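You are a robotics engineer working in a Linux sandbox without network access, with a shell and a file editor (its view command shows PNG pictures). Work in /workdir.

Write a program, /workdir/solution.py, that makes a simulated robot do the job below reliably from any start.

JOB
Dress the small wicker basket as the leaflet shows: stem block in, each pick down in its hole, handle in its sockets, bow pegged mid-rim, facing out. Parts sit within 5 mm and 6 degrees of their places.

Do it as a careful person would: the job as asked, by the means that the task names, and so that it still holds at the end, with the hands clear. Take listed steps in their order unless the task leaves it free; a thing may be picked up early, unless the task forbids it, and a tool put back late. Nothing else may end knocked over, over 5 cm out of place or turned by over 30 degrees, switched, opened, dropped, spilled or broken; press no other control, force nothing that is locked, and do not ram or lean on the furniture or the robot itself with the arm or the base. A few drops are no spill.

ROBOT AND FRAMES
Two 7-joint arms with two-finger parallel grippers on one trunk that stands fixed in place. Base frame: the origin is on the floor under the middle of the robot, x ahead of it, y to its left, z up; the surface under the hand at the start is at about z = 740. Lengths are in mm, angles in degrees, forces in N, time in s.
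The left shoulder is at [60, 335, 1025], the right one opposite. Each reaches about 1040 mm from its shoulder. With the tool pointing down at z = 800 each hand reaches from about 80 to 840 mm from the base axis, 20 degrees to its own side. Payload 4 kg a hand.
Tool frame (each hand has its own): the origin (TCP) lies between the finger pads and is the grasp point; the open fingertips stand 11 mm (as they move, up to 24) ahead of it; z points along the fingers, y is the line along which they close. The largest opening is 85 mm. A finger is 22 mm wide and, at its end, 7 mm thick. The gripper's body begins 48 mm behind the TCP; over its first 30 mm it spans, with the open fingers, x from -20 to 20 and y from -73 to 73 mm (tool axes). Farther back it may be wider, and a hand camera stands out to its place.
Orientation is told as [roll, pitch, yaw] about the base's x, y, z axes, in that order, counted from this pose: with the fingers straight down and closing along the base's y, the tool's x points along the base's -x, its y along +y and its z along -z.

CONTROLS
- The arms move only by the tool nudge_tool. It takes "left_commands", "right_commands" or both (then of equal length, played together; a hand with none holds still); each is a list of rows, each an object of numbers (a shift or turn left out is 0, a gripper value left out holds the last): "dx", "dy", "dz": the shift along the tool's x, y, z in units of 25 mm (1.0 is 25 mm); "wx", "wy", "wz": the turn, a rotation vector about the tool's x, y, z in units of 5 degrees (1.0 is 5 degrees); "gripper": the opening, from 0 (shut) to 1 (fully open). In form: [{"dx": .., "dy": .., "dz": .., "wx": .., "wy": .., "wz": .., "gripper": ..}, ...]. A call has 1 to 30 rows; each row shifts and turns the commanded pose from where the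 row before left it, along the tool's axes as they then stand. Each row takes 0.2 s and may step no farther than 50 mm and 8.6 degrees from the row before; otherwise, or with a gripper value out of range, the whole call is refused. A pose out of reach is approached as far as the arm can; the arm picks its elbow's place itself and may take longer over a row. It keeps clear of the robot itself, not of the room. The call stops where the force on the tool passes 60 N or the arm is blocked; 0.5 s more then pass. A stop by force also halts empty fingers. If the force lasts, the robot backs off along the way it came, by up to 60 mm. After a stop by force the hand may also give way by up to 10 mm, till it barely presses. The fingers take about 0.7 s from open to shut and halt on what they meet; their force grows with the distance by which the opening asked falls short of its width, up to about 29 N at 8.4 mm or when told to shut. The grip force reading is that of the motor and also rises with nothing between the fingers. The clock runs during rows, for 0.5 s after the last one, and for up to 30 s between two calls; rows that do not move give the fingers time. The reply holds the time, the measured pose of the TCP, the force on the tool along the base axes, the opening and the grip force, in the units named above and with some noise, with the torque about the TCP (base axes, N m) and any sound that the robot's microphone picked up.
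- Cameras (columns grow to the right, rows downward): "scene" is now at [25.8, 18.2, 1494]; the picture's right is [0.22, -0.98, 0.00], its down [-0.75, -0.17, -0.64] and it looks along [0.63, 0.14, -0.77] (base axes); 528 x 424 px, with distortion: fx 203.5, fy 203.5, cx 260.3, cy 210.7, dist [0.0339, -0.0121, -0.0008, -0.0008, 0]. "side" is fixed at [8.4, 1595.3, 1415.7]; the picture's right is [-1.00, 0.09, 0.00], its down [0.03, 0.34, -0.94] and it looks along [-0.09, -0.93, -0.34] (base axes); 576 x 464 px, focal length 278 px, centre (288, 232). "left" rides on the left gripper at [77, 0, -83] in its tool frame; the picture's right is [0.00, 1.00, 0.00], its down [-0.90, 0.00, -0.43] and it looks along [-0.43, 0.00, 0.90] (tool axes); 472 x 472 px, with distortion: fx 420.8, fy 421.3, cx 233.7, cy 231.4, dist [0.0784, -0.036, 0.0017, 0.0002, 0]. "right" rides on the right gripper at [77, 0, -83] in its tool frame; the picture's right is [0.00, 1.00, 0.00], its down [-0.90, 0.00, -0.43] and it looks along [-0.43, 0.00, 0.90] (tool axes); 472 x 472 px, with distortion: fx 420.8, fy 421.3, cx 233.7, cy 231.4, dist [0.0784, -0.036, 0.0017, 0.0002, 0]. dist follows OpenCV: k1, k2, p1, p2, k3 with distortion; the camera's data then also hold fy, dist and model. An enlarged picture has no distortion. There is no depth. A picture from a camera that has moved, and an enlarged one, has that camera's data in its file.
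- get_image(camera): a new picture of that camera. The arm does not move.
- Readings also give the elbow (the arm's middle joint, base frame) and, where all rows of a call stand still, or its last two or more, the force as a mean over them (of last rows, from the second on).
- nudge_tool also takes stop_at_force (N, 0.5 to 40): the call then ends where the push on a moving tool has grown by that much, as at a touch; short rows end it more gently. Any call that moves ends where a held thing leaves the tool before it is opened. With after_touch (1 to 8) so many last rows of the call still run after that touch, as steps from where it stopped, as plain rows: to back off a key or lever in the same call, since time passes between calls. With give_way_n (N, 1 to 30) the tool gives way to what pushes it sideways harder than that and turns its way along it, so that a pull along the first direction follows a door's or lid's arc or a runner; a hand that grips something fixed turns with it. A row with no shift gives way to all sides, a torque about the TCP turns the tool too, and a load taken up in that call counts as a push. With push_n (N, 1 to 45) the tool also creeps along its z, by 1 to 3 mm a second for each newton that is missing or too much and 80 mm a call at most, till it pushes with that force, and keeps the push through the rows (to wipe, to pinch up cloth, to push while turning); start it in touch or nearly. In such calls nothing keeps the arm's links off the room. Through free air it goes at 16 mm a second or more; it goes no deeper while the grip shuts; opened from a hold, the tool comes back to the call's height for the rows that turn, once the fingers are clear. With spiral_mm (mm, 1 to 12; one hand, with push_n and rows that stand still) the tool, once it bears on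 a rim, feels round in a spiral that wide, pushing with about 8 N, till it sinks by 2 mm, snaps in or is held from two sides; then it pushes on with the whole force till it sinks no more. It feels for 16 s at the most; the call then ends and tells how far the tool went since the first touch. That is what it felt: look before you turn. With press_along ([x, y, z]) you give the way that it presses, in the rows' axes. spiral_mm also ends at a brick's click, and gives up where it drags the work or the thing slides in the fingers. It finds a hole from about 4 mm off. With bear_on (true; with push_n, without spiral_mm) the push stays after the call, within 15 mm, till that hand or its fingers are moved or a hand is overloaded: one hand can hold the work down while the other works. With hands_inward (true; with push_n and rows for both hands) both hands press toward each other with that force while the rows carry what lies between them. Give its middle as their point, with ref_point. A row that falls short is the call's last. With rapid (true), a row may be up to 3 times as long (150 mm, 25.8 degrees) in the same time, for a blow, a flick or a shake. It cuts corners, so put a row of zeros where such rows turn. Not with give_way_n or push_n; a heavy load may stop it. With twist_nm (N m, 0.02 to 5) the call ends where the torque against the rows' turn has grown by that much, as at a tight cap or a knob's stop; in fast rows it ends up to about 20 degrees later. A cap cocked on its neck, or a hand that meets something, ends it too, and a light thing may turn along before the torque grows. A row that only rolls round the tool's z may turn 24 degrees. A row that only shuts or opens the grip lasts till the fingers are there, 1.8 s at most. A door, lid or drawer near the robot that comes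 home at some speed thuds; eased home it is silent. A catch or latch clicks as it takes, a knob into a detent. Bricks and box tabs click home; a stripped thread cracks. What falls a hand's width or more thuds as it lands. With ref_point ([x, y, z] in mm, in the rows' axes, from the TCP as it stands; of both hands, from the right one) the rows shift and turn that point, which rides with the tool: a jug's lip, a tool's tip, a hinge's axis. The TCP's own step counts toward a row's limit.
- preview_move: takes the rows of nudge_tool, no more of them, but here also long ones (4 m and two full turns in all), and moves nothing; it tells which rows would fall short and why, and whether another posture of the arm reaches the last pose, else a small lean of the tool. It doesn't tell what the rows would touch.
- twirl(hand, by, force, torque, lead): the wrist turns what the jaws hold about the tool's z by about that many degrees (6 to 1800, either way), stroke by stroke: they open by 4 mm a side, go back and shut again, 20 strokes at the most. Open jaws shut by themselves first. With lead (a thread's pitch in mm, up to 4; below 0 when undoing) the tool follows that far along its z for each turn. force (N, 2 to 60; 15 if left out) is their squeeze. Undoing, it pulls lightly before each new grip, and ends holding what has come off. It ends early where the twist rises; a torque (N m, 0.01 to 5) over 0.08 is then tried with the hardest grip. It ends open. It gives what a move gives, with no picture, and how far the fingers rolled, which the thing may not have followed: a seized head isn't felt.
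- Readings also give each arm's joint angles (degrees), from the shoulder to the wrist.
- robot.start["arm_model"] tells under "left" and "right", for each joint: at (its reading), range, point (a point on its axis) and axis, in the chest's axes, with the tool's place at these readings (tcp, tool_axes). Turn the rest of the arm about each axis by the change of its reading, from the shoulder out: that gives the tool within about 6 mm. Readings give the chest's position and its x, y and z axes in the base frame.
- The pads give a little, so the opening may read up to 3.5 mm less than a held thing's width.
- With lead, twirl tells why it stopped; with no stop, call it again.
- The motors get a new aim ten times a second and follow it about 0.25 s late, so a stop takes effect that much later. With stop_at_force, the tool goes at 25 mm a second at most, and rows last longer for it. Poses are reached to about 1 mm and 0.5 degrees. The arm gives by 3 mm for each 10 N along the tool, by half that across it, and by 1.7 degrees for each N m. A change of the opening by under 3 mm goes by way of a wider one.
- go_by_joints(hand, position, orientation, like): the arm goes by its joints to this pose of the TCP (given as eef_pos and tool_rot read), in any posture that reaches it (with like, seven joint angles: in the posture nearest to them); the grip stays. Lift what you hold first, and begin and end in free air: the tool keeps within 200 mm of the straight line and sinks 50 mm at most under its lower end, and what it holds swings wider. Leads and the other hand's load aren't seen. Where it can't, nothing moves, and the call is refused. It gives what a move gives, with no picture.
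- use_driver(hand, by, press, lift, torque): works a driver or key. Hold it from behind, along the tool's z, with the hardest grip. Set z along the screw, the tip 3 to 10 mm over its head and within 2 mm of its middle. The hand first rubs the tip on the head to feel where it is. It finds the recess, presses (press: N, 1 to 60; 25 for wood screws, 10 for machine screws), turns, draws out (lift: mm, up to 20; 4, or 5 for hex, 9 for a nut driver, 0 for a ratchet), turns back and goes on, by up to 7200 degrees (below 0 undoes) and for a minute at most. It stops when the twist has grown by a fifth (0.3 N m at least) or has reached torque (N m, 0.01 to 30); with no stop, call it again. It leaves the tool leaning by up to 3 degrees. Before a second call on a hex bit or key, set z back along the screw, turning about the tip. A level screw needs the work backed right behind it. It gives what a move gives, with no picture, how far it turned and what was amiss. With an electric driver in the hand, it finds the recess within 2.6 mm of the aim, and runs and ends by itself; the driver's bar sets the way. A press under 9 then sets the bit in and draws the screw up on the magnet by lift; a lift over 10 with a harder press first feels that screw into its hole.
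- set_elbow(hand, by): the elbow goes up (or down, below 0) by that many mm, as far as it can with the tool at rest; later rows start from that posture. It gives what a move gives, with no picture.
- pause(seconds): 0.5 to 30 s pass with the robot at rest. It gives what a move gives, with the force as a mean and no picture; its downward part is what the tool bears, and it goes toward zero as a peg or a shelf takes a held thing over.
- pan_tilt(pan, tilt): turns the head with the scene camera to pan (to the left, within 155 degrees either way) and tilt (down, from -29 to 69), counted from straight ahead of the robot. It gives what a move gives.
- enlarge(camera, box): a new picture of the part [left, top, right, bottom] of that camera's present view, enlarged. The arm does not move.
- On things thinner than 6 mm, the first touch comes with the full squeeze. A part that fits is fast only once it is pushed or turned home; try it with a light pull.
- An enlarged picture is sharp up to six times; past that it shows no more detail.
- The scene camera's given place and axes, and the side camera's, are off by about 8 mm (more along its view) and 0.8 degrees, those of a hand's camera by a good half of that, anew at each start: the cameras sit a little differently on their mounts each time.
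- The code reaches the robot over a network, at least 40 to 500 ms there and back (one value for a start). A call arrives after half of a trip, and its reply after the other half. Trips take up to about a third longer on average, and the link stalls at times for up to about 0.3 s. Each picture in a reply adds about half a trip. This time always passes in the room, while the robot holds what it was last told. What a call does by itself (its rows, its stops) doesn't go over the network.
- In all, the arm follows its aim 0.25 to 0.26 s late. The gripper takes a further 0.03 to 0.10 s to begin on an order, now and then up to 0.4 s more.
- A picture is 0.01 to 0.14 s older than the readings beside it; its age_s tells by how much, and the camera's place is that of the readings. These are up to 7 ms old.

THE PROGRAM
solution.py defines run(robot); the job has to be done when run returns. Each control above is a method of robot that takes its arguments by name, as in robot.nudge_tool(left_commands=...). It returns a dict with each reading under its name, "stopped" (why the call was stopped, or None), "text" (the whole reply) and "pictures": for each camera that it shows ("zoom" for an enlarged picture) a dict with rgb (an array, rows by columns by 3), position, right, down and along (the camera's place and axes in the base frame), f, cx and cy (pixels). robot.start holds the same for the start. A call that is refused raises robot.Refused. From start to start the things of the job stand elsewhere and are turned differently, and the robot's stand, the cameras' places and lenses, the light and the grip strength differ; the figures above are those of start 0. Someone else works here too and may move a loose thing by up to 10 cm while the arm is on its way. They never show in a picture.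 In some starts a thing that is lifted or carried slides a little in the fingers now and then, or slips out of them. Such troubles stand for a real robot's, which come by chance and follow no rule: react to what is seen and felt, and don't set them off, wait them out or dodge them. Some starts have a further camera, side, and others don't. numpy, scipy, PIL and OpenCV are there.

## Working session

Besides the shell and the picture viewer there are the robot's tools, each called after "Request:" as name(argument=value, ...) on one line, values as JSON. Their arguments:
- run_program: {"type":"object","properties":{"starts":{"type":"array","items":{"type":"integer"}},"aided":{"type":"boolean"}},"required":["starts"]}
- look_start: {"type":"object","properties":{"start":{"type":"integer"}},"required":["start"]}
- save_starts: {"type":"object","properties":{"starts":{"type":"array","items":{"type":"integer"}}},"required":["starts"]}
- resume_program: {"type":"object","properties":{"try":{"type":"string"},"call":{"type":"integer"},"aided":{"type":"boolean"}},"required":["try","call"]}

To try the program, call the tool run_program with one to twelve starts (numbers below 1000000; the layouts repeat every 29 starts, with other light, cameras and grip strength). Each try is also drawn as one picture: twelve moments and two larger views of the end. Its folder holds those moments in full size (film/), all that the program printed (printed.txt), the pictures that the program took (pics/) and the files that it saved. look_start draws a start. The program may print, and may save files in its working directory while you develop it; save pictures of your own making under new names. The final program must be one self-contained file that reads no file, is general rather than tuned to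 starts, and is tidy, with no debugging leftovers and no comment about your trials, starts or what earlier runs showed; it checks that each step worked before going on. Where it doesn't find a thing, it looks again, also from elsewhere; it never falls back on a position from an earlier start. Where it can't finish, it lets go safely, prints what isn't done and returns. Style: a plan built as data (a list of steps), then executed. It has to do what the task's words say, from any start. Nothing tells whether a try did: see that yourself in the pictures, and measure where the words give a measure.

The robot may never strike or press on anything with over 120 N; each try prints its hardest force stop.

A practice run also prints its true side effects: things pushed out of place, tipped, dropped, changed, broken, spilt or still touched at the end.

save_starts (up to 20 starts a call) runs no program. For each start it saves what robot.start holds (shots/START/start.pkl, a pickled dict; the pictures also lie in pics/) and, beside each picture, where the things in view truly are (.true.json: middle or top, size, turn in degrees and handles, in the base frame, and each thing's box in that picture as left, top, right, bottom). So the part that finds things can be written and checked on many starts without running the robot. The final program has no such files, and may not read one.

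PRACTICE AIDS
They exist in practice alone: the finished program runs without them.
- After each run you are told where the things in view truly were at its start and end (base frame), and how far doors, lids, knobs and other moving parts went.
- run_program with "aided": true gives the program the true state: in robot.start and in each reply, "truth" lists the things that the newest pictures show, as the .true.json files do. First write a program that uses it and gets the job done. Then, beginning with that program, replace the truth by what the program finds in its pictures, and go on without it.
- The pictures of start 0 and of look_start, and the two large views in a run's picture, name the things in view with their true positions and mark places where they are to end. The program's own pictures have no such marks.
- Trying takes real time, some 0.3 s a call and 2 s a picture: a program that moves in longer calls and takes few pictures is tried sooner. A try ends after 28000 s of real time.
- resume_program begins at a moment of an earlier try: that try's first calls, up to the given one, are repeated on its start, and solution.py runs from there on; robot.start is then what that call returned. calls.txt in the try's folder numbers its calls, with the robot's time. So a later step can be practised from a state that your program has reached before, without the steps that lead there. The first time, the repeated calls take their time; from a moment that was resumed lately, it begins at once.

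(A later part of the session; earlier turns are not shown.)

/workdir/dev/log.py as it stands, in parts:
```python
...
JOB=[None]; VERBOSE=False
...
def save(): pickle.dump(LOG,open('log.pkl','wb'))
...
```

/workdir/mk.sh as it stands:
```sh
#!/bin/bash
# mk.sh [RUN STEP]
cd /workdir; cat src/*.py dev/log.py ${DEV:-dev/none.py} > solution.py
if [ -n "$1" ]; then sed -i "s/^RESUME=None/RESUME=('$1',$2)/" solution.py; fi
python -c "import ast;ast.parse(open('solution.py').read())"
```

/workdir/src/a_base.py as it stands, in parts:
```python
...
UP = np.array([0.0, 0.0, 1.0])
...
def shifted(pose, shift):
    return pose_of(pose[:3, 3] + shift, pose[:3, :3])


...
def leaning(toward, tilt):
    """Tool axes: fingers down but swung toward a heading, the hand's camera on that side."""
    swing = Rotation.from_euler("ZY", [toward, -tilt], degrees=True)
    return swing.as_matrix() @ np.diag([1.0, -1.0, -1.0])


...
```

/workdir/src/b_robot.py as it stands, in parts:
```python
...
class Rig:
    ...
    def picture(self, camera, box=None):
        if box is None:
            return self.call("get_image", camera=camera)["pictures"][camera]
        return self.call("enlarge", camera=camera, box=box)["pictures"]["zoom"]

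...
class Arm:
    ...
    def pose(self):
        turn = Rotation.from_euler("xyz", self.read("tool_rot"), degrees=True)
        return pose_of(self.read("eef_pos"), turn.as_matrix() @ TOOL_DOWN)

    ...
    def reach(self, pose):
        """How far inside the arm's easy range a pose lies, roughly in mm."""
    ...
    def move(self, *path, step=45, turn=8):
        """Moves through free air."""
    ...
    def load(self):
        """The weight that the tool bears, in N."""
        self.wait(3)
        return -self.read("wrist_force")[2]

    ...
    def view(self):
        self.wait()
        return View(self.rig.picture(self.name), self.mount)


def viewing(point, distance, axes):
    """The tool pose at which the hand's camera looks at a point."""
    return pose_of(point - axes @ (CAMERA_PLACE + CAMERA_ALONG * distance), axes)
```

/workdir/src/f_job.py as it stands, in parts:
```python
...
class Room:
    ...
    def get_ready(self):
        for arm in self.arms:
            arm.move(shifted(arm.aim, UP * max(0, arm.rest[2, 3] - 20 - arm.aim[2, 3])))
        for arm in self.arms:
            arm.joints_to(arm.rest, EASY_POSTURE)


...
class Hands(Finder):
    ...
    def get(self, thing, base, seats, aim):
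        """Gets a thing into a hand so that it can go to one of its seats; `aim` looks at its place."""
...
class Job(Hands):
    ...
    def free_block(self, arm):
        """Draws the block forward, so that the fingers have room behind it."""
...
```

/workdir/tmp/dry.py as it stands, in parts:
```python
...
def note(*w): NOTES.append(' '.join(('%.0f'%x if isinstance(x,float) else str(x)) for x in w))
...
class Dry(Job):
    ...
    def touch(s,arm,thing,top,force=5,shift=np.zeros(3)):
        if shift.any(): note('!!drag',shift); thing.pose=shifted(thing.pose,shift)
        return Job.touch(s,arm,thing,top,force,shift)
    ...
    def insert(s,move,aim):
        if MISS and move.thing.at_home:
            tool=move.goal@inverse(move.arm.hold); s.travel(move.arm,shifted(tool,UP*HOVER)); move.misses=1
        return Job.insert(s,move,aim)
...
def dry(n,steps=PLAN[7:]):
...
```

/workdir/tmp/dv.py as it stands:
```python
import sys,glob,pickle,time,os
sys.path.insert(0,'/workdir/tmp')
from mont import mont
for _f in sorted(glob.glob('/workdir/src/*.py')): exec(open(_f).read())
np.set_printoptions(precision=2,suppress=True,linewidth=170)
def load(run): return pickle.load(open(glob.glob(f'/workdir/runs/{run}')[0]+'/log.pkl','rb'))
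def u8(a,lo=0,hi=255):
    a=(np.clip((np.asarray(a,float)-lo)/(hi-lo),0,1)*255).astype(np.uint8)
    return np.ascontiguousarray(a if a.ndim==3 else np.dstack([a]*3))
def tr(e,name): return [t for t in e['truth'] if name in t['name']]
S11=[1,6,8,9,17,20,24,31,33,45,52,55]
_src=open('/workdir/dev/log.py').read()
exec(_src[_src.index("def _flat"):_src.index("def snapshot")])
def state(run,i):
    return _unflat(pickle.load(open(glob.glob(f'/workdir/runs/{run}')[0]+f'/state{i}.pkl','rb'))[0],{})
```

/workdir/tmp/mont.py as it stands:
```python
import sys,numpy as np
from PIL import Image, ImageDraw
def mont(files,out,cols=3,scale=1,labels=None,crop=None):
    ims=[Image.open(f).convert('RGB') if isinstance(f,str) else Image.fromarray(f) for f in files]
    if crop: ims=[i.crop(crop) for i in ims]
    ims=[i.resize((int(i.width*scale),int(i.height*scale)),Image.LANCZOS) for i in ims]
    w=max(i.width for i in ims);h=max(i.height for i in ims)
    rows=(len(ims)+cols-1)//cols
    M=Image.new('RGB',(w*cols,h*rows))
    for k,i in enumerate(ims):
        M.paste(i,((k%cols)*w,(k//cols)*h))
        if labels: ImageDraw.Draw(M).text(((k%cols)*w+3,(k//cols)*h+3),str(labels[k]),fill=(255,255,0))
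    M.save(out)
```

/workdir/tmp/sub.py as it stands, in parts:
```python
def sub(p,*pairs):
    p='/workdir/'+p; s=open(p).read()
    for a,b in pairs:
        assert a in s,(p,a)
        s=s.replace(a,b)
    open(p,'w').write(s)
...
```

```bash
cd /workdir && cat tmp/dry.py tmp/sub.py tmp/lg.sh; cat dev/e15.py dev/e16.py; ls runs | tail -30
```

```text
import json,sys
exec(open('/workdir/tmp/dv.py').read())
NOTES=[]; CLOCK=[0]; MINGAP=[]
def note(*w): NOTES.append(' '.join(('%.0f'%x if isinstance(x,float) else str(x)) for x in w))
class Fake:
    Refused=KeyError
    def __init__(s,n): s.start=pickle.load(open(f'/workdir/shots/{n}/start.pkl','rb'))
def setpose(a,p):
    a.aim=p; a.rig.reading[a.name+'_eef_pos']=p[:3,3]; a.rig.reading[a.name+'_tool_rot']=Rotation.from_matrix(p[:3,:3]@TOOL_DOWN).as_euler('xyz',degrees=True)
def _move(a,*path,step=45,turn=8):
    CLOCK[0]+=0.2*len(a.rows(path,step,turn))+0.9
    r=min(a.reach(p) for p in poses_along([a.aim]+list(path)))
    if r<-12: note('!!reach',r,a.name,path[-1][:3,3])
    setpose(a,path[-1])
def _feel(a,goal,force,step=5):
    CLOCK[0]+=0.2*len(a.rows([goal],step,2))+0.9
    if sys._getframe(1).f_code.co_name=='touch': setpose(a,shifted(goal,UP*12)); return True
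    if sys._getframe(1).f_code.co_name=='lower': setpose(a,shifted(goal,UP*7)); return True
    setpose(a,goal); return False
def _grip(a,o):
    a.opening=o; CLOCK[0]+=1.5
    f=sys._getframe(1)
    a.rig.reading[a.name+'_gripper_width']=f.f_locals['move'].pinch.width if o==0 and 'move' in f.f_locals else o
def _joints(a,p,q): CLOCK[0]+=1.3; setpose(a,p)
Arm.move,Arm.feel,Arm.grip,Arm.joints_to=_move,_feel,_grip,_joints
Arm.twisted=False; Arm.probe=lambda a,s:1; Arm.view=Arm.lift_elbow=lambda a:None; Arm.wait=lambda a,n=1:None
block_holes=lambda *a:{}; fit_block=lambda p,*a:(p,12); fit_held_block=lambda v,p:p; fit_outline=lambda v,p,o:(p,1)
head_shares=lambda v,p:dict.fromkeys(LENGTHS,1.)
class Back(View):
    def wood(s,pts):
        rays=pts.reshape(-1,3)-s.place; rays/=norm(rays)[:,None]
        o=s.job.obstacles(); o=o[::2]; d=o[:,:3]-s.place
        miss=np.sqrt((norm(d)**2-(rays@d.T)**2).clip(0))-o[:,3]-3
        hit=s.place+rays*((TABLE-s.place[2])/rays[:,2:])
        return ((miss.min(1)<0)|(hit[:,0]<s.edge))*1.
class Dry(Job):
    def setup(s,n):
        T=json.load(open(f'/workdir/shots/{n}/pics/000_scene.true.json'))['things']
        for cam in ('left','right','side'):
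            f=f'/workdir/shots/{n}/pics/000_{cam}.true.json'
            if os.path.exists(f): T+=[t for t in json.load(open(f))['things'] if not any(u['name']==t['name'] and norm(np.array(u['centre'])-t['centre'])<9 for u in T)]
        g=lambda k:[t for t in T if k in t['name']]
        b=g('stem block')[0]; s.block=s.add('block',standing(*b['centre'][:2],TABLE,b['yaw']+90))
        b=g('wicker')[0]; s.basket=s.add('basket',standing(*b['centre'][:2],TABLE,b['yaw']+90))
        b=g('bow')[0]; st=s.add('stand',standing(b['centre'][0]+6.5,b['centre'][1]+2,TABLE,0)); s.bow=s.add('bow',st.pose@BOW_ON_STAND,st)
        off=st.pose[:3,3]-[545.5,-236,TABLE]
        h=s.add('holder',standing(555+off[0],556+off[1],TABLE,0)); s.handle=s.add('handle',h.pose@HANDLE_IN_HOLDER,h)
        for y,kinds in ((-103,'cotton star berry eucalyptus willow willow'),(422,'cotton berry eucalyptus star willow willow')):
            r=s.add('rack',standing(495+off[0],y+off[1],TABLE,0))
            for k,f in zip(kinds.split(),RACK_FEET): s.add(k,r.pose@pose_of(f),r)
        s.edge=362+off[0]
        for a in s.arms: setpose(a,a.rest)
        s.rig.scene_view=lambda *a:View(s.rig.scene_frame)
    def locate_basket(s,arm,point=None):
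        s.look(arm,placed(s.basket.pose,UP*104) if point is None else point,340,yaw_of(s.basket.pose))
    def locate_block(s,arm): s.look(arm,placed(s.block.pose,UP*45),360,yaw_of(s.block.pose))
    def locate_hole(s,arm,number): s.locate_basket(arm,placed(s.block.pose,BLOCK_HOLES[number]*[1,.7,1]))
    def touch(s,arm,thing,top,force=5,shift=np.zeros(3)):
        if shift.any(): note('!!drag',shift); thing.pose=shifted(thing.pose,shift)
        return Job.touch(s,arm,thing,top,force,shift)
    def measure_hold(s,move):
        arm,(tips,radius,length,_)=move.arm,RODS[move.thing.kind]
        spots=[placed(s.basket.pose,[-ahead,aside*arm.side,30]) for aside in (40,90,0,-50) for ahead in (135,160,200)]
        B=Back(s.rig.scene_frame); B.job=s; B.edge=s.edge
        for tip in tips:
            for p in plan_showing(arm,tip,length,spots,B,s.obstacles()): s.travel(arm,p)
        return 0
    def insert(s,move,aim):
        if MISS and move.thing.at_home:
            tool=move.goal@inverse(move.arm.hold); s.travel(move.arm,shifted(tool,UP*HOVER)); move.misses=1
        return Job.insert(s,move,aim)
MISS=False
def dry(n,steps=PLAN[7:]):
    j=Dry(Fake(n)); j.setup(n); NOTES.clear(); CLOCK[0]=0
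    for st in steps:
        try: getattr(j,st.action.__name__)(*st.arguments)
        except Trouble as t:
            note('!!',st.name,t)
            for a in j.arms: a.held=None; setpose(a,a.rest)
    j.park_both()
    return j
if __name__=='__main__':
    MISS='miss' in sys.argv
    for n in [int(a) for a in sys.argv[1:] if a.isdigit()] or range(29):
        t=time.time(); j=dry(n)
        takes=[x.split() for x in NOTES if x.startswith('take')]
        print(n,'%.0fs cpu %.0fs'%(time.time()-t,CLOCK[0]),j.basket.pose[:2,3],' '.join(f"{x[2][0]}{wrap(float(x[4])):.0f}/{x[6]}/{x[10]}" for x in takes),'loose',sum('loosened' in x for x in NOTES),[x for x in NOTES if x.startswith('!!')],flush=True)
def sub(p,*pairs):
    p='/workdir/'+p; s=open(p).read()
    for a,b in pairs:
        assert a in s,(p,a)
        s=s.replace(a,b)
    open(p,'w').write(s)
def cut(p,a,b,new):
    p='/workdir/'+p; s=open(p).read(); i=s.index(a); j=s.index(b,i) if b else len(s)
    open(p,'w').write(s[:i]+new+s[j:])
#!/bin/bash
# lg.sh RUN: only the unusual lines
for d in /workdir/runs/$1_*; do echo "## $d $(tail -1 $d/printed.txt | cut -c1-150)"; grep -E "TROUBLE|SLIP|FALLEN|CRASH|STOP|SOUND|END|by joints|loosened|hold \[|Traceback|Error" $d/out.txt | cut -c1-${2:-190} | uniq -f1 | head -${3:-30}; done

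# drops some picks on purpose and gathers views of them
import random
RNG=random.Random(int(abs(time.time())*1000)%100000)
DROPPED=[]; DROP_AT={1,5,10,11,8}
def _find(self,thing,*places):
    if thing in DROPPED: raise Trouble('skip')
    DROPPED.append(thing)
    last=at_height(placed(thing.pose,UP*60),TABLE+50)
    a=len(LOG); self.look_round(last,470)
    known=[placed(t.pose,UP*LENGTHS[t.kind]/2) for t in self.standing_things() if t.kind==thing.kind]+SEEN
    self.take_survey()
    T=[t for t in truth(self.rig,thing.kind) if all(norm(k-t['centre'])>8 for k in known)]
    note('FALLEN',thing.kind,'from',thing.pose[:3,3],[(t['centre'],t['tilt'],t['foot_top_z']) for t in T],'pics',a)
    if T:
        SEEN.append(np.array(T[0]['centre']))
        if T[0]['centre'][2]>700: self.look_round(np.array(T[0]['centre']),330)
    pickle.dump(dict(kind=thing.kind,last=thing.pose,truth=T,first=a,end=len(LOG),things=[(t.kind,t.pose) for t in self.standing_things()]),open(f'fall{len(DROPPED)}.pkl','wb'))
    raise Trouble('skip')
SEEN=[]
Finder.find_fallen=_find
_insert=Hands.insert
def _ins(self,move,sway,aim):
    number=[n for n,p in self.picks.items() if p is move.thing]
    if number and number[0] in DROP_AT:
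        arm=move.arm; tool=move.goal@inverse(arm.hold)
        poses=[arm.aim]+list(poses_along([arm.aim]+route(arm,shifted(tool,UP*HOVER),self.obstacles())+[shifted(tool,UP*60)]))
        k=RNG.randrange(len(poses)); note('DROP',k,len(poses))
        arm.move(*(poses[:k+1][::-2][::-1]),step=30)
        thing,arm.held=arm.held,None; thing.pose,thing.lost=arm.pose@arm.hold,True
        arm.grip(move.pinch.width+14); arm.wait(4)
        raise Trouble('dropped on purpose')
    return _insert(self,move,sway,aim)
Hands.insert=_ins

def run(robot):
    job=Job(robot); job.get_ready()
    L,R=job.arms
    def tryit(arm,pose,like,label):
        t=job.rig.reading['time_s']
        try: arm.joints_to(pose,like); r='ok'
        except Trouble as e: r=str(e)[:200]
        print(label,r,np.round(arm.read('joint angles')),round(job.rig.reading['time_s']-t,1))
    tryit(L,L.rest,[-140,8,-112,91,3,84,28],'flip shoulder')
    tryit(L,L.rest,EASY_POSTURE,'unflip shoulder')
    # flip the wrist by rows: through the straight wrist and back round it
    p=np.array([560,-400,1080.])
    for axes in (leaning(0,40),leaning(0,85),leaning(-40,75),leaning(-40,30),leaning(0,10)):
        try: R.move(pose_of(p,axes))
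        except Trouble as e: print(e)
        print(np.round(R.read('joint angles')))
    try: R.move(R.rest)
    except Trouble as e: print(e)
    print(np.round(R.read('joint angles')))
    tryit(R,R.rest,[82,9,132,93,165,-87,-129],'flip wrist')
    tryit(R,R.rest,EASY_POSTURE,'unflip wrist')
    tryit(R,pose_of(p,leaning(0,60)),[0,10,0,80,170,-20,-170],'flip wrist near straight')
    try: R.move(R.rest)
    except Trouble as e: print(e)
    print(np.round(R.read('joint angles')))
    tryit(R,R.rest,EASY_POSTURE,'unflip wrist')
    tryit(R,pose_of(p,leaning(0,60)),EASY_POSTURE,'unflip near straight')
    tryit(R,R.rest,EASY_POSTURE,'rest')
015_start0
016_start0
017_start0
018_start0
019_start0
020_start0
020_start1
020_start6
020_start9
021_start0
021_start1
021_start20
021_start24
021_start6
021_start8
022_start9
023_start9
024_start9
025_start9
026_start0
026_start9
027_start0
028_start19
028_start23
028_start35
028_start37
028_start46
028_start49
028_start51
028_start53
```

```bash
cd /workdir && for s in 37 53 51 46 23; do echo == $s; sed -n '/bow pegged/,$p' runs/028_start$s/out.txt; done; ls runs/028_start23; ls runs/028_start23/pics | tail -5; cat shots/0/pics/*scene*.true.json | python -c "
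import json,sys
d=json.load(sys.stdin)
print(type(d))
for t in (d if isinstance(d,list) else d.get('things',d)): print(t)
" | cut -c1-400 | head -40
```

```text
== 37
1154 == 22 bow pegged mid-rim call 648 pic 110
1164 basket [733.3 115.2 740. ] -1.51 0.80
1164 take bow right az 40.00 tilt 30.00 at 24.00 drop 0 base basket
1175 gripped False 16.80 [-0.2 -0.3 -0.1]
1188 bow in 0 0 True [0.6 0.  7.1]
1195 bow in -5 0 True [ 0.7  0.2 10. ]
1201 bow in 5 0 True [ 1.1  0.  37.6]
1207 bow in 0 12 True [ 0.2  1.1 28.4]
1213 bow in 0 -12 True [ 0.8  0.2 28.3]
1218 bow in -10 0 True [ 0.4  0.1 39.5]
1222 bow in 10 0 True [ 0.4  0.1 43.3]
1228 bow in 0 0 True [ 0.7 -0.1 -0.5]
1240 knob False 16.80
1248 == 23 clearing the hands call 701 pic 112
1255 END [('berr', 2), ('boll', 2), ('berr', 2), ('euca', 2), ('leaf', 2), ('ging', 6)]
== 53
 686 == 22 bow pegged mid-rim call 395 pic 44
 699 basket [531.   56.4 740. ] -3.18 0.90
 699 take bow right az -40.00 tilt 25.00 at 24.00 drop 0 base basket
 710 gripped False 16.90 [ 0.  -0.1 -0.2]
 724 bow in 0 0 True [ 0.3 -0.8 -0.6]
 735 knob False 17.00
 743 == 23 clearing the hands call 427 pic 46
 747 END [('berr', 2), ('boll', 2), ('star', 2), ('berr', 2), ('euca', 2), ('leaf', 2), ('leaf', 2), ('leaf', 2), ('euca', 2), ('ging', 6)]
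== 51
 895 == 22 bow pegged mid-rim call 585 pic 84
 902 basket [629.1 135.4 740. ] 1.85 0.82
 902 take bow right az 40.00 tilt 25.00 at 24.00 drop 0 base basket
 912 gripped False 16.70 [-0.3  0.4  0.2]
 925 bow in 0 0 True [ 0.8  0.8 -0.2]
 935 knob False 16.60
 942 == 23 clearing the hands call 615 pic 86
 948 END [('berr', 2), ('boll', 2), ('boll', 2), ('berr', 2), ('euca', 2), ('leaf', 2), ('leaf', 2), ('leaf', 2), ('leaf', 2), ('euca', 2), ('ging', 6)]
== 46
 937 == 22 bow pegged mid-rim call 570 pic 81
 950 basket [719.7 135.1 740. ] 3.43 0.64
 950 take bow right az 40.00 tilt 30.00 at 24.00 drop 0 base basket
 952 by joints right [-127.   -45.1 -160.2   46.1    7.9   62.4  -40.3]
 966 gripped False 16.80 [-0.2  0.6  0.6]
 978 bow in 0 0 True [0.7 0.7 5.7]
 988 knob False 16.70
 994 == 23 clearing the hands call 603 pic 83
1000 END [('berr', 2), ('boll', 2), ('star', 2), ('star', 2), ('boll', 2), ('berr', 2), ('euca', 2), ('leaf', 2), ('leaf', 2), ('leaf', 2), ('leaf', 2), ('ging', 6)]
== 23
 766 == 22 bow pegged mid-rim call 423 pic 48
 777 basket [552.9  63.5 740. ] -7.57 0.90
 777 take bow right az -40.00 tilt 30.00 at 24.00 drop 0 base basket
 788 gripped False 16.50 [-0.4 -0.4 -0.9]
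 802 bow in 0 0 True [ 0.2 -0.6 -0.7]
 814 knob False 16.90
 822 == 23 clearing the hands call 454 pic 50
 826 END [('berr', 2), ('star', 2), ('star', 2), ('boll', 2), ('berr', 2), ('euca', 2), ('leaf', 2), ('leaf', 2), ('leaf', 2), ('leaf', 2), ('ging', 9)]
calls.txt
film
film.png
joints.txt
log.pkl
out.txt
pics
printed.txt
solution.py
state0.pkl
state1.pkl
state10.pkl
state11.pkl
state12.pkl
state13.pkl
state14.pkl
state15.pkl
state16.pkl
state17.pkl
state18.pkl
state19.pkl
state2.pkl
state20.pkl
state21.pkl
state22.pkl
state23.pkl
state3.pkl
state4.pkl
state5.pkl
state6.pkl
state7.pkl
state8.pkl
state9.pkl
479_right.png
506_right.json
506_right.png
508_zoom.json
508_zoom.png
<class 'dict'>
{'name': 'small wicker basket', 'centre': [623.0, 144.0, 795.0], 'size': [319.0, 123.0, 110.0], 'yaw': -87.0, 'tilt': 0, 'foot_top_z': [740.0, 850.0], 'box': [226, 188, 299, 227]}
{'name': 'drilled stem block', 'centre': [488.0, 193.0, 762.0], 'size': [252.0, 56.0, 45.0], 'yaw': -90.0, 'tilt': 0, 'foot_top_z': [740.0, 785.0], 'box': [214, 221, 274, 248]}
{'name': 'red berry pick', 'centre': [495.0, -141.0, 827.0], 'size': [33.0, 33.0, 155.0], 'yaw': -90.0, 'tilt': 1, 'foot_top_z': [750.0, 905.0], 'box': [323, 227, 336, 247]}
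{'name': 'cotton boll pick', 'centre': [420.0, 383.0, 825.0], 'size': [32.0, 33.0, 149.0], 'yaw': -90.0, 'tilt': 0, 'foot_top_z': [750.0, 899.0], 'box': [183, 218, 196, 237]}
{'name': 'yellow star pick', 'centre': [421.0, -64.0, 833.0], 'size': [38.0, 10.0, 166.0], 'yaw': -90.0, 'tilt': 1, 'foot_top_z': [750.0, 916.0], 'box': [303, 238, 314, 259]}
{'name': 'yellow star pick', 'centre': [496.0, 460.0, 833.0], 'size': [38.0, 10.0, 166.0], 'yaw': -90.0, 'tilt': 1, 'foot_top_z': [750.0, 916.0], 'box': [173, 198, 186, 219]}
{'name': 'cotton boll pick', 'centre': [420.0, -141.0, 825.0], 'size': [32.0, 33.0, 149.0], 'yaw': -90.0, 'tilt': 0, 'foot_top_z': [750.0, 899.0], 'box': [323, 244, 335, 263]}
{'name': 'red berry pick', 'centre': [421.0, 459.0, 827.0], 'size': [33.0, 33.0, 155.0], 'yaw': -90.0, 'tilt': 1, 'foot_top_z': [750.0, 905.0], 'box': [167, 214, 179, 234]}
{'name': 'eucalyptus pick', 'centre': [494.0, 383.0, 835.0], 'size': [37.0, 34.0, 171.0], 'yaw': -90.0, 'tilt': 1, 'foot_top_z': [750.0, 921.0], 'box': [191, 200, 204, 223]}
{'name': 'willow leaf pick', 'centre': [569.0, -64.0, 853.0], 'size': [40.0, 41.0, 205.0], 'yaw': -90.0, 'tilt': 1, 'foot_top_z': [750.0, 956.0], 'box': [305, 198, 319, 227]}
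{'name': 'willow leaf pick', 'centre': [569.0, 460.0, 853.0], 'size': [40.0, 41.0, 205.0], 'yaw': -90.0, 'tilt': 1, 'foot_top_z': [750.0, 956.0], 'box': [178, 179, 194, 208]}
{'name': 'willow leaf pick', 'centre': [569.0, -140.0, 853.0], 'size': [40.0, 41.0, 205.0], 'yaw': -90.0, 'tilt': 1, 'foot_top_z': [750.0, 956.0], 'box': [324, 201, 340, 231]}
{'name': 'willow leaf pick', 'centre': [569.0, 385.0, 853.0], 'size': [40.0, 41.0, 205.0], 'yaw': -90.0, 'tilt': 1, 'foot_top_z': [750.0, 956.0], 'box': [196, 181, 209, 211]}
{'name': 'eucalyptus pick', 'centre': [494.0, -65.0, 835.0], 'size': [37.0, 34.0, 171.0], 'yaw': -90.0, 'tilt': 1, 'foot_top_z': [750.0, 921.0], 'box': [305, 220, 316, 240]}
{'name': 'twisted basket handle', 'centre': [555.0, 558.0, 849.0], 'size': [296.0, 14.0, 202.0], 'yaw': 0.0, 'tilt': 2, 'foot_top_z': [748.0, 950.0], 'box': [144, 167, 186, 232]}
{'name': 'pegged gingham bow', 'centre': [539.0, -238.0, 826.0], 'size': [82.0, 36.0, 116.0], 'yaw': -90.0, 'tilt': 1, 'foot_top_z': [768.0, 884.0], 'box': [339, 223, 365, 245]}
```

View /workdir/runs/028_start23/film.png

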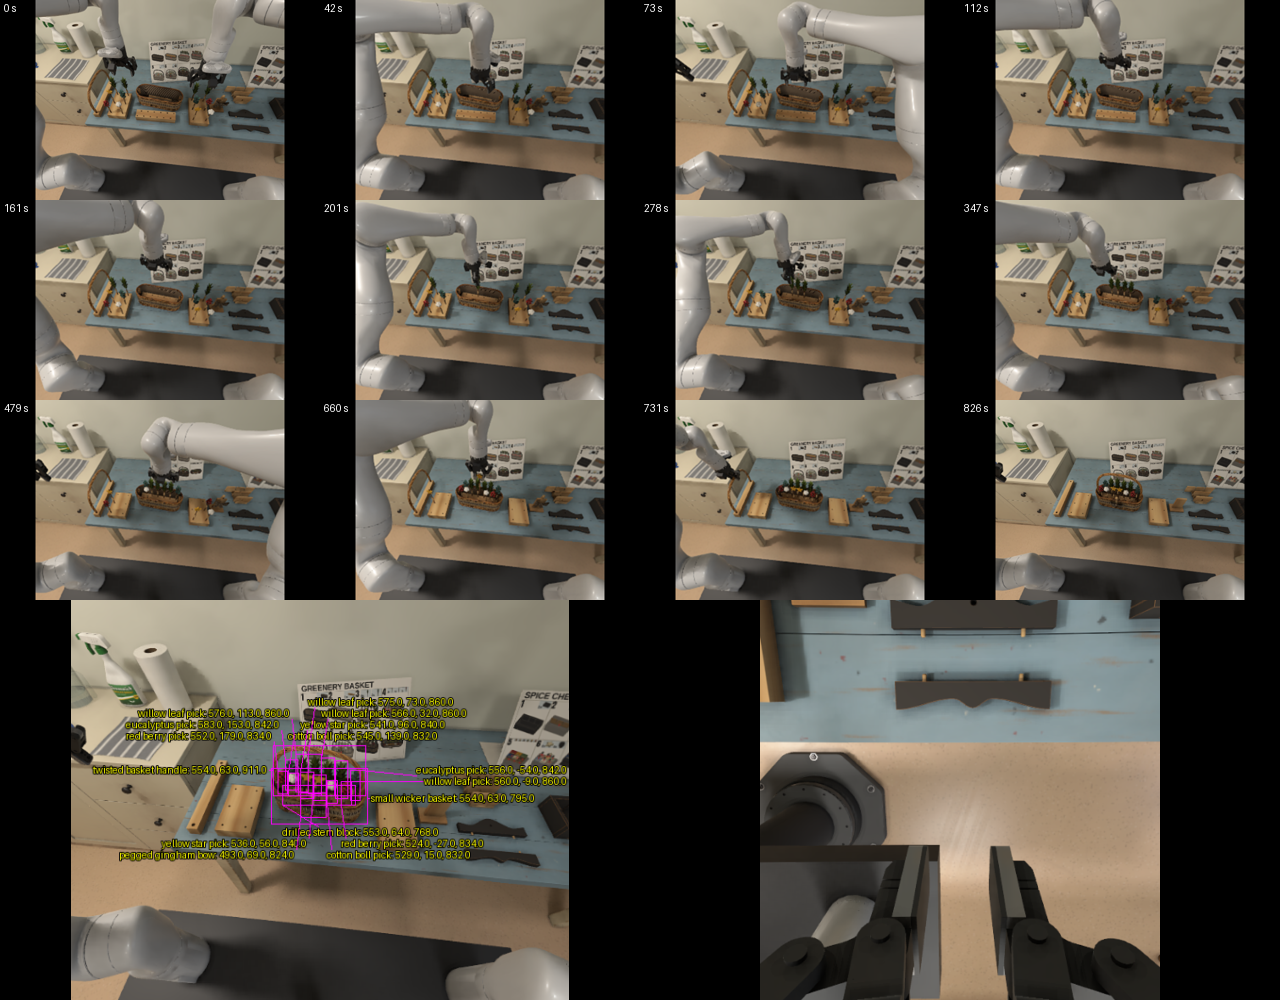

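```bash
cd /workdir && cat > tmp/p5.py <<'E'
import sys; sys.path.insert(0,'tmp')
from sub import *
sub('tmp/dry.py',
("""    def touch(s,arm,thing,top,force=5,shift=np.zeros(3)):
        if shift.any(): note('!!drag',shift); thing.pose=shifted(thing.pose,shift)
        return Job.touch(s,arm,thing,top,force,shift)
""","""    def free_block(s,arm):
        note('!!hook'); Job.free_block(s,arm); s.block.pose=shifted(s.block.pose,s.block.pose[:3,0]*-20)
"""),
("Arm.twisted=False;","Arm.load=lambda a:0; Arm.twisted=False;"))
E
python tmp/p5.py; python tmp/dry.py 0 19 22 2>&1 | cut -c1-400; python - <<'E'
import cv2
ims=[cv2.imread(f'/workdir/runs/028_start23/pics/{n}.png') for n in ('479_right','506_right','508_zoom')]
ims=[cv2.resize(i,(int(i.shape[1]*600/i.shape[0]),600)) for i in ims]
cv2.imwrite('/workdir/tmp/a.png',cv2.hconcat(ims))
E
```

```text
0 9s cpu 539s [623. 144.] l90/0/30 l-40/10/0 l-80/25/0 l-70/10/0 l-70/20/0 l-90/10/0 r70/25/0 l-10/10/0 l0/15/0 l-60/10/0 l0/10/15 l0/10/3 l0/10/15 l0/18/0 r-20/40/0 loose 0 []
19 3s cpu 556s [556. 152.] l90/5/32 l-100/10/0 l-80/15/0 l-100/10/0 r60/20/0 l-100/10/0 l-90/10/0 l-10/10/0 l0/15/0 l-60/10/0 l0/10/15 l0/10/3 l0/10/15 l0/10/0 r-20/40/0 loose 0 ['!!hook']
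22 4s cpu 570s [634. 136.] l-90/0/30 l-20/10/0 l-80/30/0 l-70/15/0 r70/35/0 l-80/10/0 r70/30/0 l-10/10/0 l0/20/0 l-60/10/0 r10/15/15 l0/10/3 l0/10/15 l0/22/0 r40/25/0 loose 0 ['!!hook']
```

View /workdir/tmp/a.png

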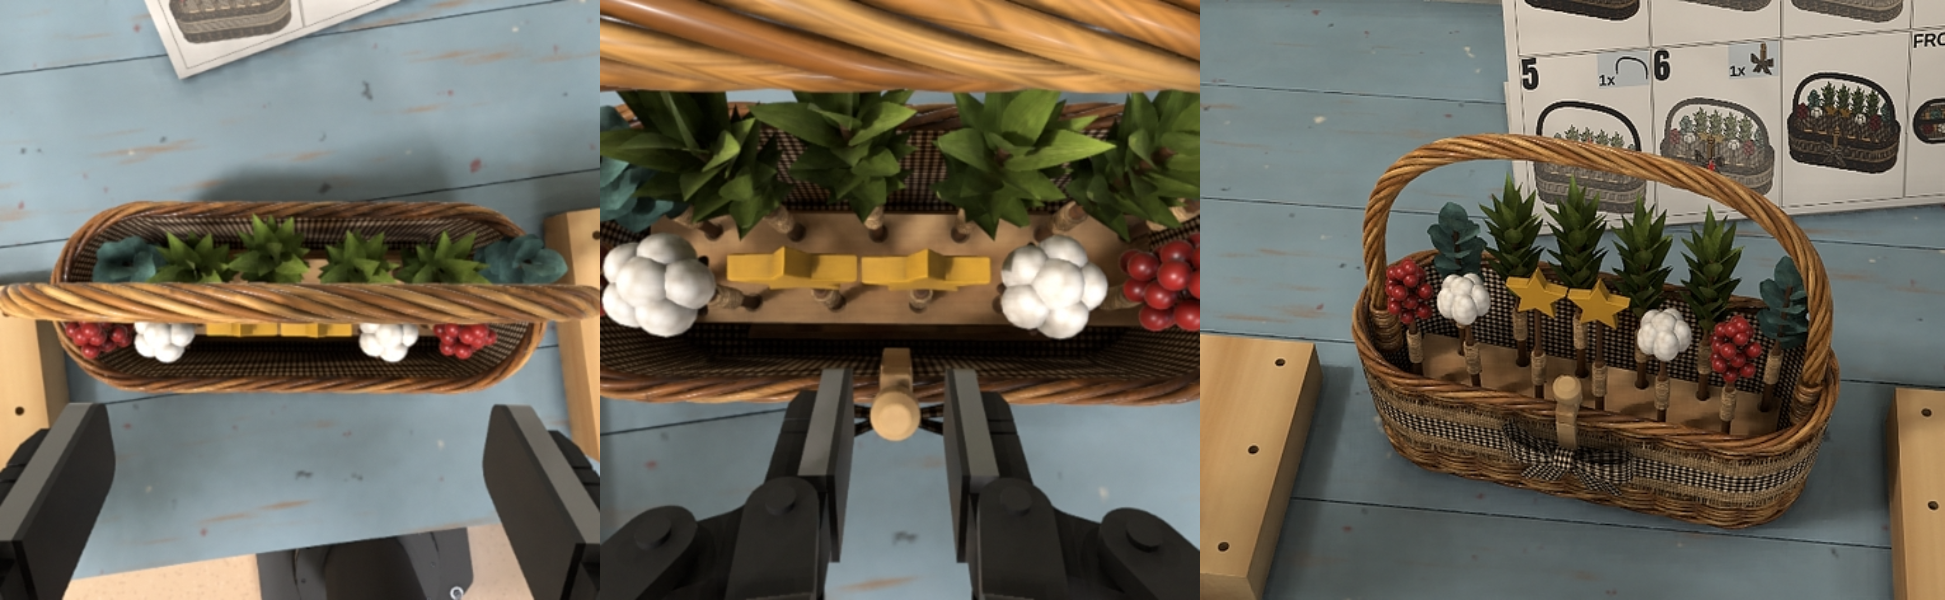

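```bash
cd /workdir && ls dev; cat dev/e14.py dev/e13.py | head -120; cat tmp/dv.py; grep -n "" runs/028_start23/calls.txt | sed -n '455,510p' | cut -c1-150
```

```text
e1.py
e10.py
e11.py
e12.py
e13.py
e14.py
e15.py
e16.py
e2.py
e3.py
e4.py
e5.py
e6.py
e7.py
e8.py
e9.py
lib0.py
log.py
none.py

RESUME=None
def run(robot):
    job=Job(robot); JOB[0]=job
    try:
        job.get_ready(); job.calibrate(); job.find_racks(); job.find_bow(); job.find_basket()
        arm=job.arms[1]; bow=job.bow
        def tb(tag):
            arm.view(); note(tag,[(t['centre'],t['tilt'],t['yaw'],t['foot_top_z']) for t in truth(job.rig,'bow')],arm.width,arm.read('wrist_force'),arm.read('moment')*100)
            return truth(job.rig,'bow')[0]['tilt']
        seat=job.basket.pose@pose_of([-RIM_RADIUS,0,RIM_TOP])
        note('seat',seat[:3,3],yaw_of(seat))
        axes=leaning(0,10); tool=pose_of(UP*KNOB-axes[:,2]*16,axes)
        job.take(arm,bow,inverse(tool),70); tb('held')
        T=seat@inverse(arm.hold); h=arm.hold
        job.travel(arm,shifted(T,UP*75)); arm.settle(shifted(T,UP*58)); tb('over')
        met=arm.feel(shifted(T,UP*-8),3,step=3); note('in',met,arm.pose[:3,3]-T[:3,3]); tb('in')
        def drop(tag):
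            arm.held=None; arm.grip(26); arm.send([{'dx':0.}]*3); tb('RELEASED '+tag)
            arm.move(shifted(arm.aim,UP*40),step=15); arm.send([{'dx':0.}]*10); return tb('later')
        def regrip(a):
            B=seat@pose_of([0.5 if a<7 else -0.5,0,0],spin([0,-a,0]))
            P=B@tool
            arm.move(shifted(P,UP*20)); arm.grip(34); arm.move(P,step=8); arm.settle(P); arm.grip(0); a=tb('regrip')
            return inverse(arm.pose)@seat@pose_of([0.5 if a<7 else -0.5,0,0],spin([0,-a,0]))
        for lean,force,dz in ((4,1.5,0),(5,1.5,0),(3,1.5,0),(5,2.5,0),(4,2.5,0),(2,2.5,0),(5,1.5,-0.7),(4,1.5,-0.7)):
            arm.settle(seat@pose_of([-0.5,0,dz],spin([0,-lean,0]))@inverse(h)); tb('leaned')
            a=arm.pose
            met=arm.feel(seat@pose_of([4,0,dz],spin([0,-lean,0]))@inverse(h),force,step=0.3); note('push',met,arm.pose[:3,3]-a[:3,3]); tb('pushed')
            h=regrip(drop(str((lean,force,dz))))
        drop('end')
        job.park(arm); job.survey()
        note([(t['centre'],t['tilt'],t['yaw']) for t in truth(job.rig,'wicker')])
    except Exception:
        note(traceback.format_exc()[-500:])
    save()

RESUME=None
def run(robot):
    job=Job(robot); JOB[0]=job
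    try:
        job.get_ready(); job.calibrate(); job.find_racks(); job.find_bow(); job.find_basket()
        arm=job.arms[1]; bow=job.bow
        def tb(tag):
            arm.view(); note(tag,[(t['centre'],t['tilt'],t['yaw'],t['foot_top_z']) for t in truth(job.rig,'bow')],arm.width,arm.read('wrist_force'),arm.read('moment')*100)
        tb('start')
        seat=job.basket.pose@pose_of([-RIM_RADIUS,0,RIM_TOP])
        note('seat',seat[:3,3],yaw_of(seat))
        axes=leaning(0,10); tool=pose_of(UP*KNOB-axes[:,2]*16,axes)
        job.take(arm,bow,inverse(tool),70); tb('held')
        T=seat@inverse(arm.hold)
        job.travel(arm,shifted(T,UP*75)); arm.settle(shifted(T,UP*58)); tb('over')
        met=arm.feel(shifted(T,UP*-8),3,step=3); note('in',met,arm.pose[:3,3]-T[:3,3]); tb('in')
        met=arm.feel(shifted(T,UP*-15),25,step=3); note('in25',met,arm.pose[:3,3]-T[:3,3],job.rig.reading['text'][-300:]); tb('in25')
        def drop(tag):
            arm.held=None; arm.grip(26); arm.send([{'dx':0.}]*3); tb('released '+tag)
            arm.move(shifted(arm.aim,UP*40),step=15); arm.send([{'dx':0.}]*10); tb('later')
        def regrip():
            P=seat@pose_of([0,0,0],spin([0,-6,0]))@tool
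            arm.move(shifted(P,UP*20)); arm.grip(34); arm.move(P,step=8); arm.settle(P); arm.grip(0); tb('regrip')
            return inverse(P)@seat@pose_of([0,0,0],spin([0,-6,0]))
        drop('after 25 N')
        for zoom in (1,):
            for toward,tilt in ((90,55),(90,70),(75,60)):
                P=viewing(placed(seat,[0,0,-20]),330,leaning(toward+yaw_of(seat),tilt))
                note('side',arm.reach(P),gap_at(arm,P,job.obstacles()))
                if arm.reach(P)>5 and gap_at(arm,P,job.obstacles())>10:
                    try: job.travel(arm,P); arm.send([{'dx':0.}]); arm.view(2)
                    except Trouble as t: note(t)
        job.travel(arm,shifted(T,UP*60))
        h=regrip()
        for a in (-9,-12,-15,-18,-12,-6,-3,0,3,6,9,12,15):
            arm.move(seat@pose_of([0,0,0],spin([0,a,0]))@inverse(h),step=2,turn=2); tb('lean %d'%a)
        drop('leaned in')
        for dx in (2,-2):
            h=regrip()
            arm.move(seat@pose_of([dx,0,-1])@inverse(h),step=2,turn=2); tb('dx %d'%dx)
            drop('dx')
        note([(t['centre'],t['tilt'],t['yaw']) for t in truth(job.rig,'wicker')])
    except Exception:
        note(traceback.format_exc()[-500:])
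    save()
import sys,glob,pickle,time,os
sys.path.insert(0,'/workdir/tmp')
from mont import mont
for _f in sorted(glob.glob('/workdir/src/*.py')): exec(open(_f).read())
np.set_printoptions(precision=2,suppress=True,linewidth=170)
def load(run): return pickle.load(open(glob.glob(f'/workdir/runs/{run}')[0]+'/log.pkl','rb'))
def u8(a,lo=0,hi=255):
    a=(np.clip((np.asarray(a,float)-lo)/(hi-lo),0,1)*255).astype(np.uint8)
    return np.ascontiguousarray(a if a.ndim==3 else np.dstack([a]*3))
def tr(e,name): return [t for t in e['truth'] if name in t['name']]
S11=[1,6,8,9,17,20,24,31,33,45,52,55]
_src=open('/workdir/dev/log.py').read()
exec(_src[_src.index("def _flat"):_src.index("def snapshot")])
def state(run,i):
    return _unflat(pickle.load(open(glob.glob(f'/workdir/runs/{run}')[0]+f'/state{i}.pkl','rb'))[0],{})
455:455 825.8 s nudge_tool
456:456 826.0 s enlarge
```

```bash
cd /workdir && ls start0/pics pics | head -30; python - <<'E'
import cv2,numpy as np
ims=[cv2.imread(f'/workdir/start0/pics/000_{n}.png') for n in ('left','right','scene')]
print([i.shape for i in ims])
ims=[cv2.resize(i,(int(i.shape[1]*640/i.shape[0]),640)) for i in ims]
cv2.imwrite('/workdir/tmp/a.png',cv2.hconcat(ims))
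E
```

```text
pics:

start0/pics:
000_left.json
000_left.png
000_right.json
000_right.png
000_scene.json
000_scene.png
000_side.json
000_side.png
[(472, 472, 3), (472, 472, 3), (424, 528, 3)]
```

View /workdir/tmp/a.png

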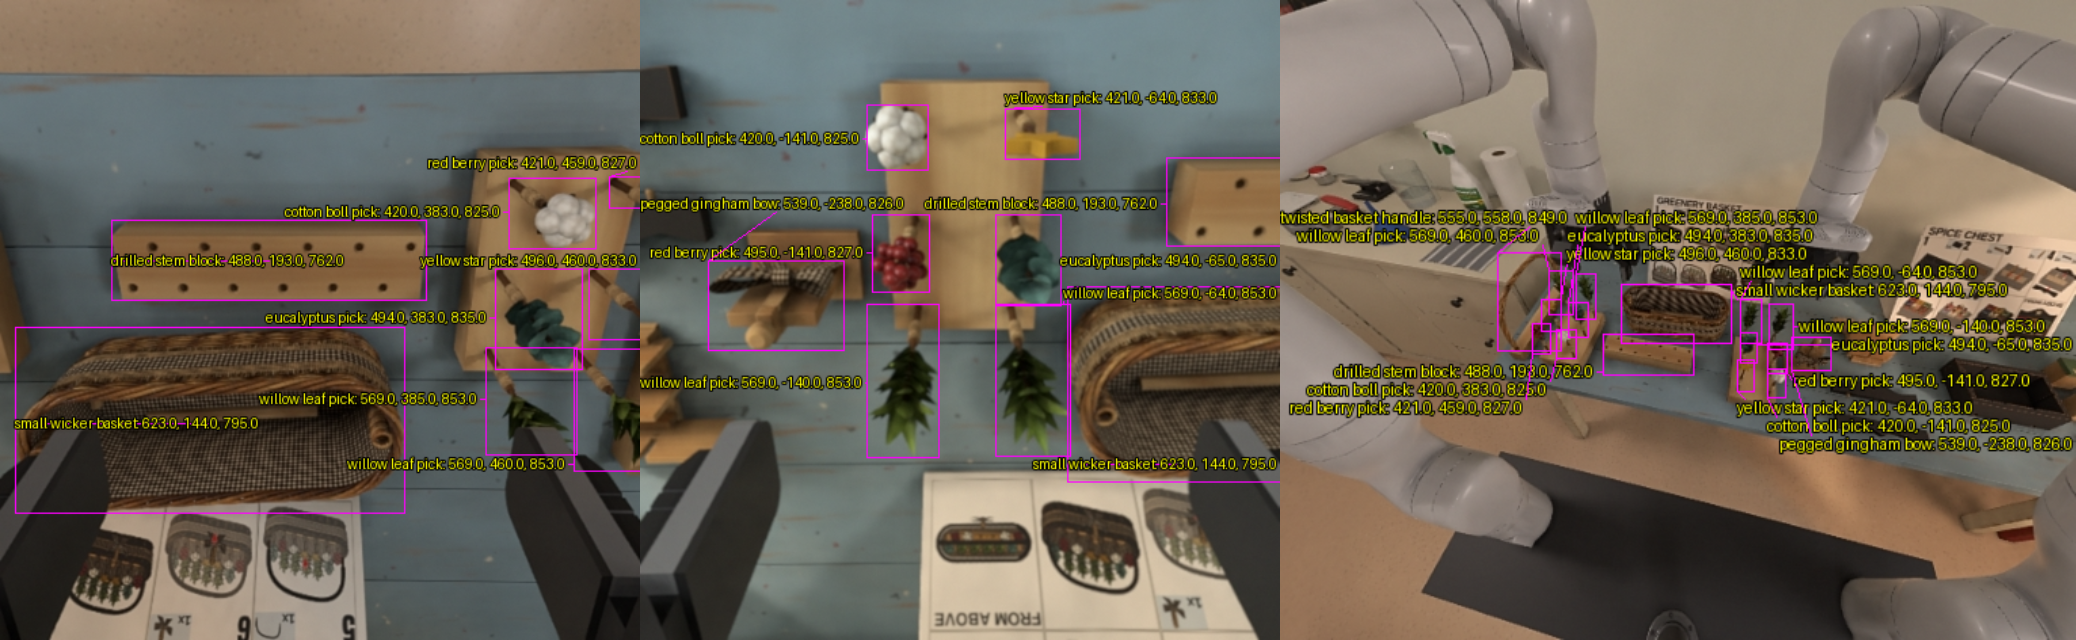

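```bash
cd /workdir && ls runs | head -20; ls runs/001*/pics runs/002*/pics | head -60; cat dev/e1.py | head -50; cat tmp/mont.py
```

```text
003_start0
004_start0
005_start0
006_start0
007_start0
008_start0
009_start0
009_start3
010_start0
011_start1
011_start17
011_start20
011_start24
011_start31
011_start33
011_start45
011_start52
011_start55
011_start6
011_start8
def run(robot):
    b=Bot(robot)
    print(robot.start['truth'][0])
    # leaflet
    R=rpy(0,-30,0)
    b.move('right',[400,-330,1150])
    b.move('left',view_pose([800,150,850],430,R),R)
    b.pic('left')
    for box in ([100,100,240,240],[230,100,370,240],[100,220,240,360],[230,220,370,360]):
        b.pic('left',box)
    b.pic('scene',[240,120,340,210])
    # basket from above
    R=rpy(0,25.4,0)
    b.move('left',view_pose([623+40,144,800],400,R),R)
    b.pic('left')
    b.pic('left',[40,100,240,300]);b.pic('left',[230,100,430,300])
    b.save()
import sys,numpy as np
from PIL import Image, ImageDraw
def mont(files,out,cols=3,scale=1,labels=None,crop=None):
    ims=[Image.open(f).convert('RGB') if isinstance(f,str) else Image.fromarray(f) for f in files]
    if crop: ims=[i.crop(crop) for i in ims]
    ims=[i.resize((int(i.width*scale),int(i.height*scale)),Image.LANCZOS) for i in ims]
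    w=max(i.width for i in ims);h=max(i.height for i in ims)
    rows=(len(ims)+cols-1)//cols
    M=Image.new('RGB',(w*cols,h*rows))
    for k,i in enumerate(ims):
        M.paste(i,((k%cols)*w,(k//cols)*h))
        if labels: ImageDraw.Draw(M).text(((k%cols)*w+3,(k//cols)*h+3),str(labels[k]),fill=(255,255,0))
    M.save(out)ls: cannot access 'runs/001*/pics': No such file or directory
ls: cannot access 'runs/002*/pics': No such file or directory
```

```bash
cd /workdir && cat > dev/e17.py <<'E'

def run(robot):
    job=Job(robot); JOB[0]=job; job.get_ready()
    arm=job.arms[1]
    point=np.array([790,-70,810.])
    pose=viewing(point,330,leaning(15,50))
    print(pose[:3,3],arm.reach(pose))
    arm.move(shifted(pose,UP*100),pose)
    v=arm.view()
    for box in ([76,76,236,236],[236,76,396,236],[76,196,236,356],[236,196,396,356]):
        job.rig.picture('right',box)
    save()
E
DEV=dev/e17.py ./mk.sh
```

```text
(no output)
```

Request:
run_program(starts=[0], aided=true)

```text
start 0: the program ran to its end; ended at 21 s after 11 calls; force stops 0; side effects: none; picture: runs/029_start0/film.png
truly, at the start (base frame, mm): small wicker basket middle [623.0, 144.0, 795.0], turned -87.0 degrees; drilled stem block middle [488.0, 193.0, 762.0], turned -90.0 degrees; red berry pick middle [495.0, -141.0, 827.0], turned -90.0 degrees; cotton boll pick middle [420.0, 383.0, 825.0], turned -90.0 degrees; yellow star pick middle [421.0, -64.0, 833.0], turned -90.0 degrees; yellow star pick middle [496.0, 460.0, 833.0], turned -90.0 degrees; cotton boll pick middle [420.0, -141.0, 825.0], turned -90.0 degrees; red berry pick middle [421.0, 459.0, 827.0], turned -90.0 degrees; eucalyptus pick middle [494.0, 383.0, 835.0], turned -90.0 degrees; willow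 leaf pick middle [569.0, -64.0, 853.0], turned -90.0 degrees; willow leaf pick middle [569.0, 460.0, 853.0], turned -90.0 degrees; willow leaf pick middle [569.0, -140.0, 853.0], turned -90.0 degrees; willow leaf pick middle [569.0, 385.0, 853.0], turned -90.0 degrees; eucalyptus pick middle [494.0, -65.0, 835.0], turned -90.0 degrees; twisted basket handle middle [555.0, 558.0, 849.0], turned 0.0 degrees; pegged gingham bow middle [539.0, -238.0, 826.0], turned -90.0 degrees
truly, at the end (base frame, mm): small wicker basket middle [623.0, 144.0, 795.0], turned -87.0 degrees; drilled stem block middle [488.0, 193.0, 762.0], turned -90.0 degrees; red berry pick middle [495.0, -141.0, 827.0], turned -90.0 degrees; cotton boll pick middle [420.0, 383.0, 825.0], turned -90.0 degrees; yellow star pick middle [421.0, -64.0, 833.0], turned -90.0 degrees; yellow star pick middle [496.0, 460.0, 833.0], turned -90.0 degrees; cotton boll pick middle [420.0, -141.0, 825.0], turned -90.0 degrees; red berry pick middle [421.0, 459.0, 827.0], turned -90.0 degrees; eucalyptus pick middle [494.0, 383.0, 835.0], turned -90.0 degrees; willow leaf pick middle [569.0, -64.0, 853.0], turned -90.0 degrees; willow leaf pick middle [569.0, 460.0, 853.0], turned -90.0 degrees; willow leaf pick middle [569.0, -140.0, 853.0], turned -90.0 degrees; willow leaf pick middle [569.0, 385.0, 853.0], turned -90.0 degrees; eucalyptus pick middle [494.0, -65.0, 835.0], turned -90.0 degrees; twisted basket handle middle [555.0, 558.0, 849.0], turned 0.0 degrees; pegged gingham bow middle [539.0, -238.0, 826.0], turned -90.0 degrees
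[ 671.  -101.9  997.7] -64.43789650382725
```

```bash
cd /workdir && python - <<'E'
import sys,glob; sys.path.insert(0,'tmp')
from mont import mont
f=sorted(glob.glob('runs/029_start0/pics/*.png')); print(f)
mont([x for x in f if 'zoom' in x or ('right' in x and '000' not in x)],'tmp/a.png',3,1.2)
E
```

```text
['runs/029_start0/pics/000_left.png', 'runs/029_start0/pics/000_right.png', 'runs/029_start0/pics/000_scene.png', 'runs/029_start0/pics/000_side.png', 'runs/029_start0/pics/009_right.png', 'runs/029_start0/pics/010_zoom.png', 'runs/029_start0/pics/011_zoom.png', 'runs/029_start0/pics/013_zoom.png', 'runs/029_start0/pics/014_zoom.png']
```

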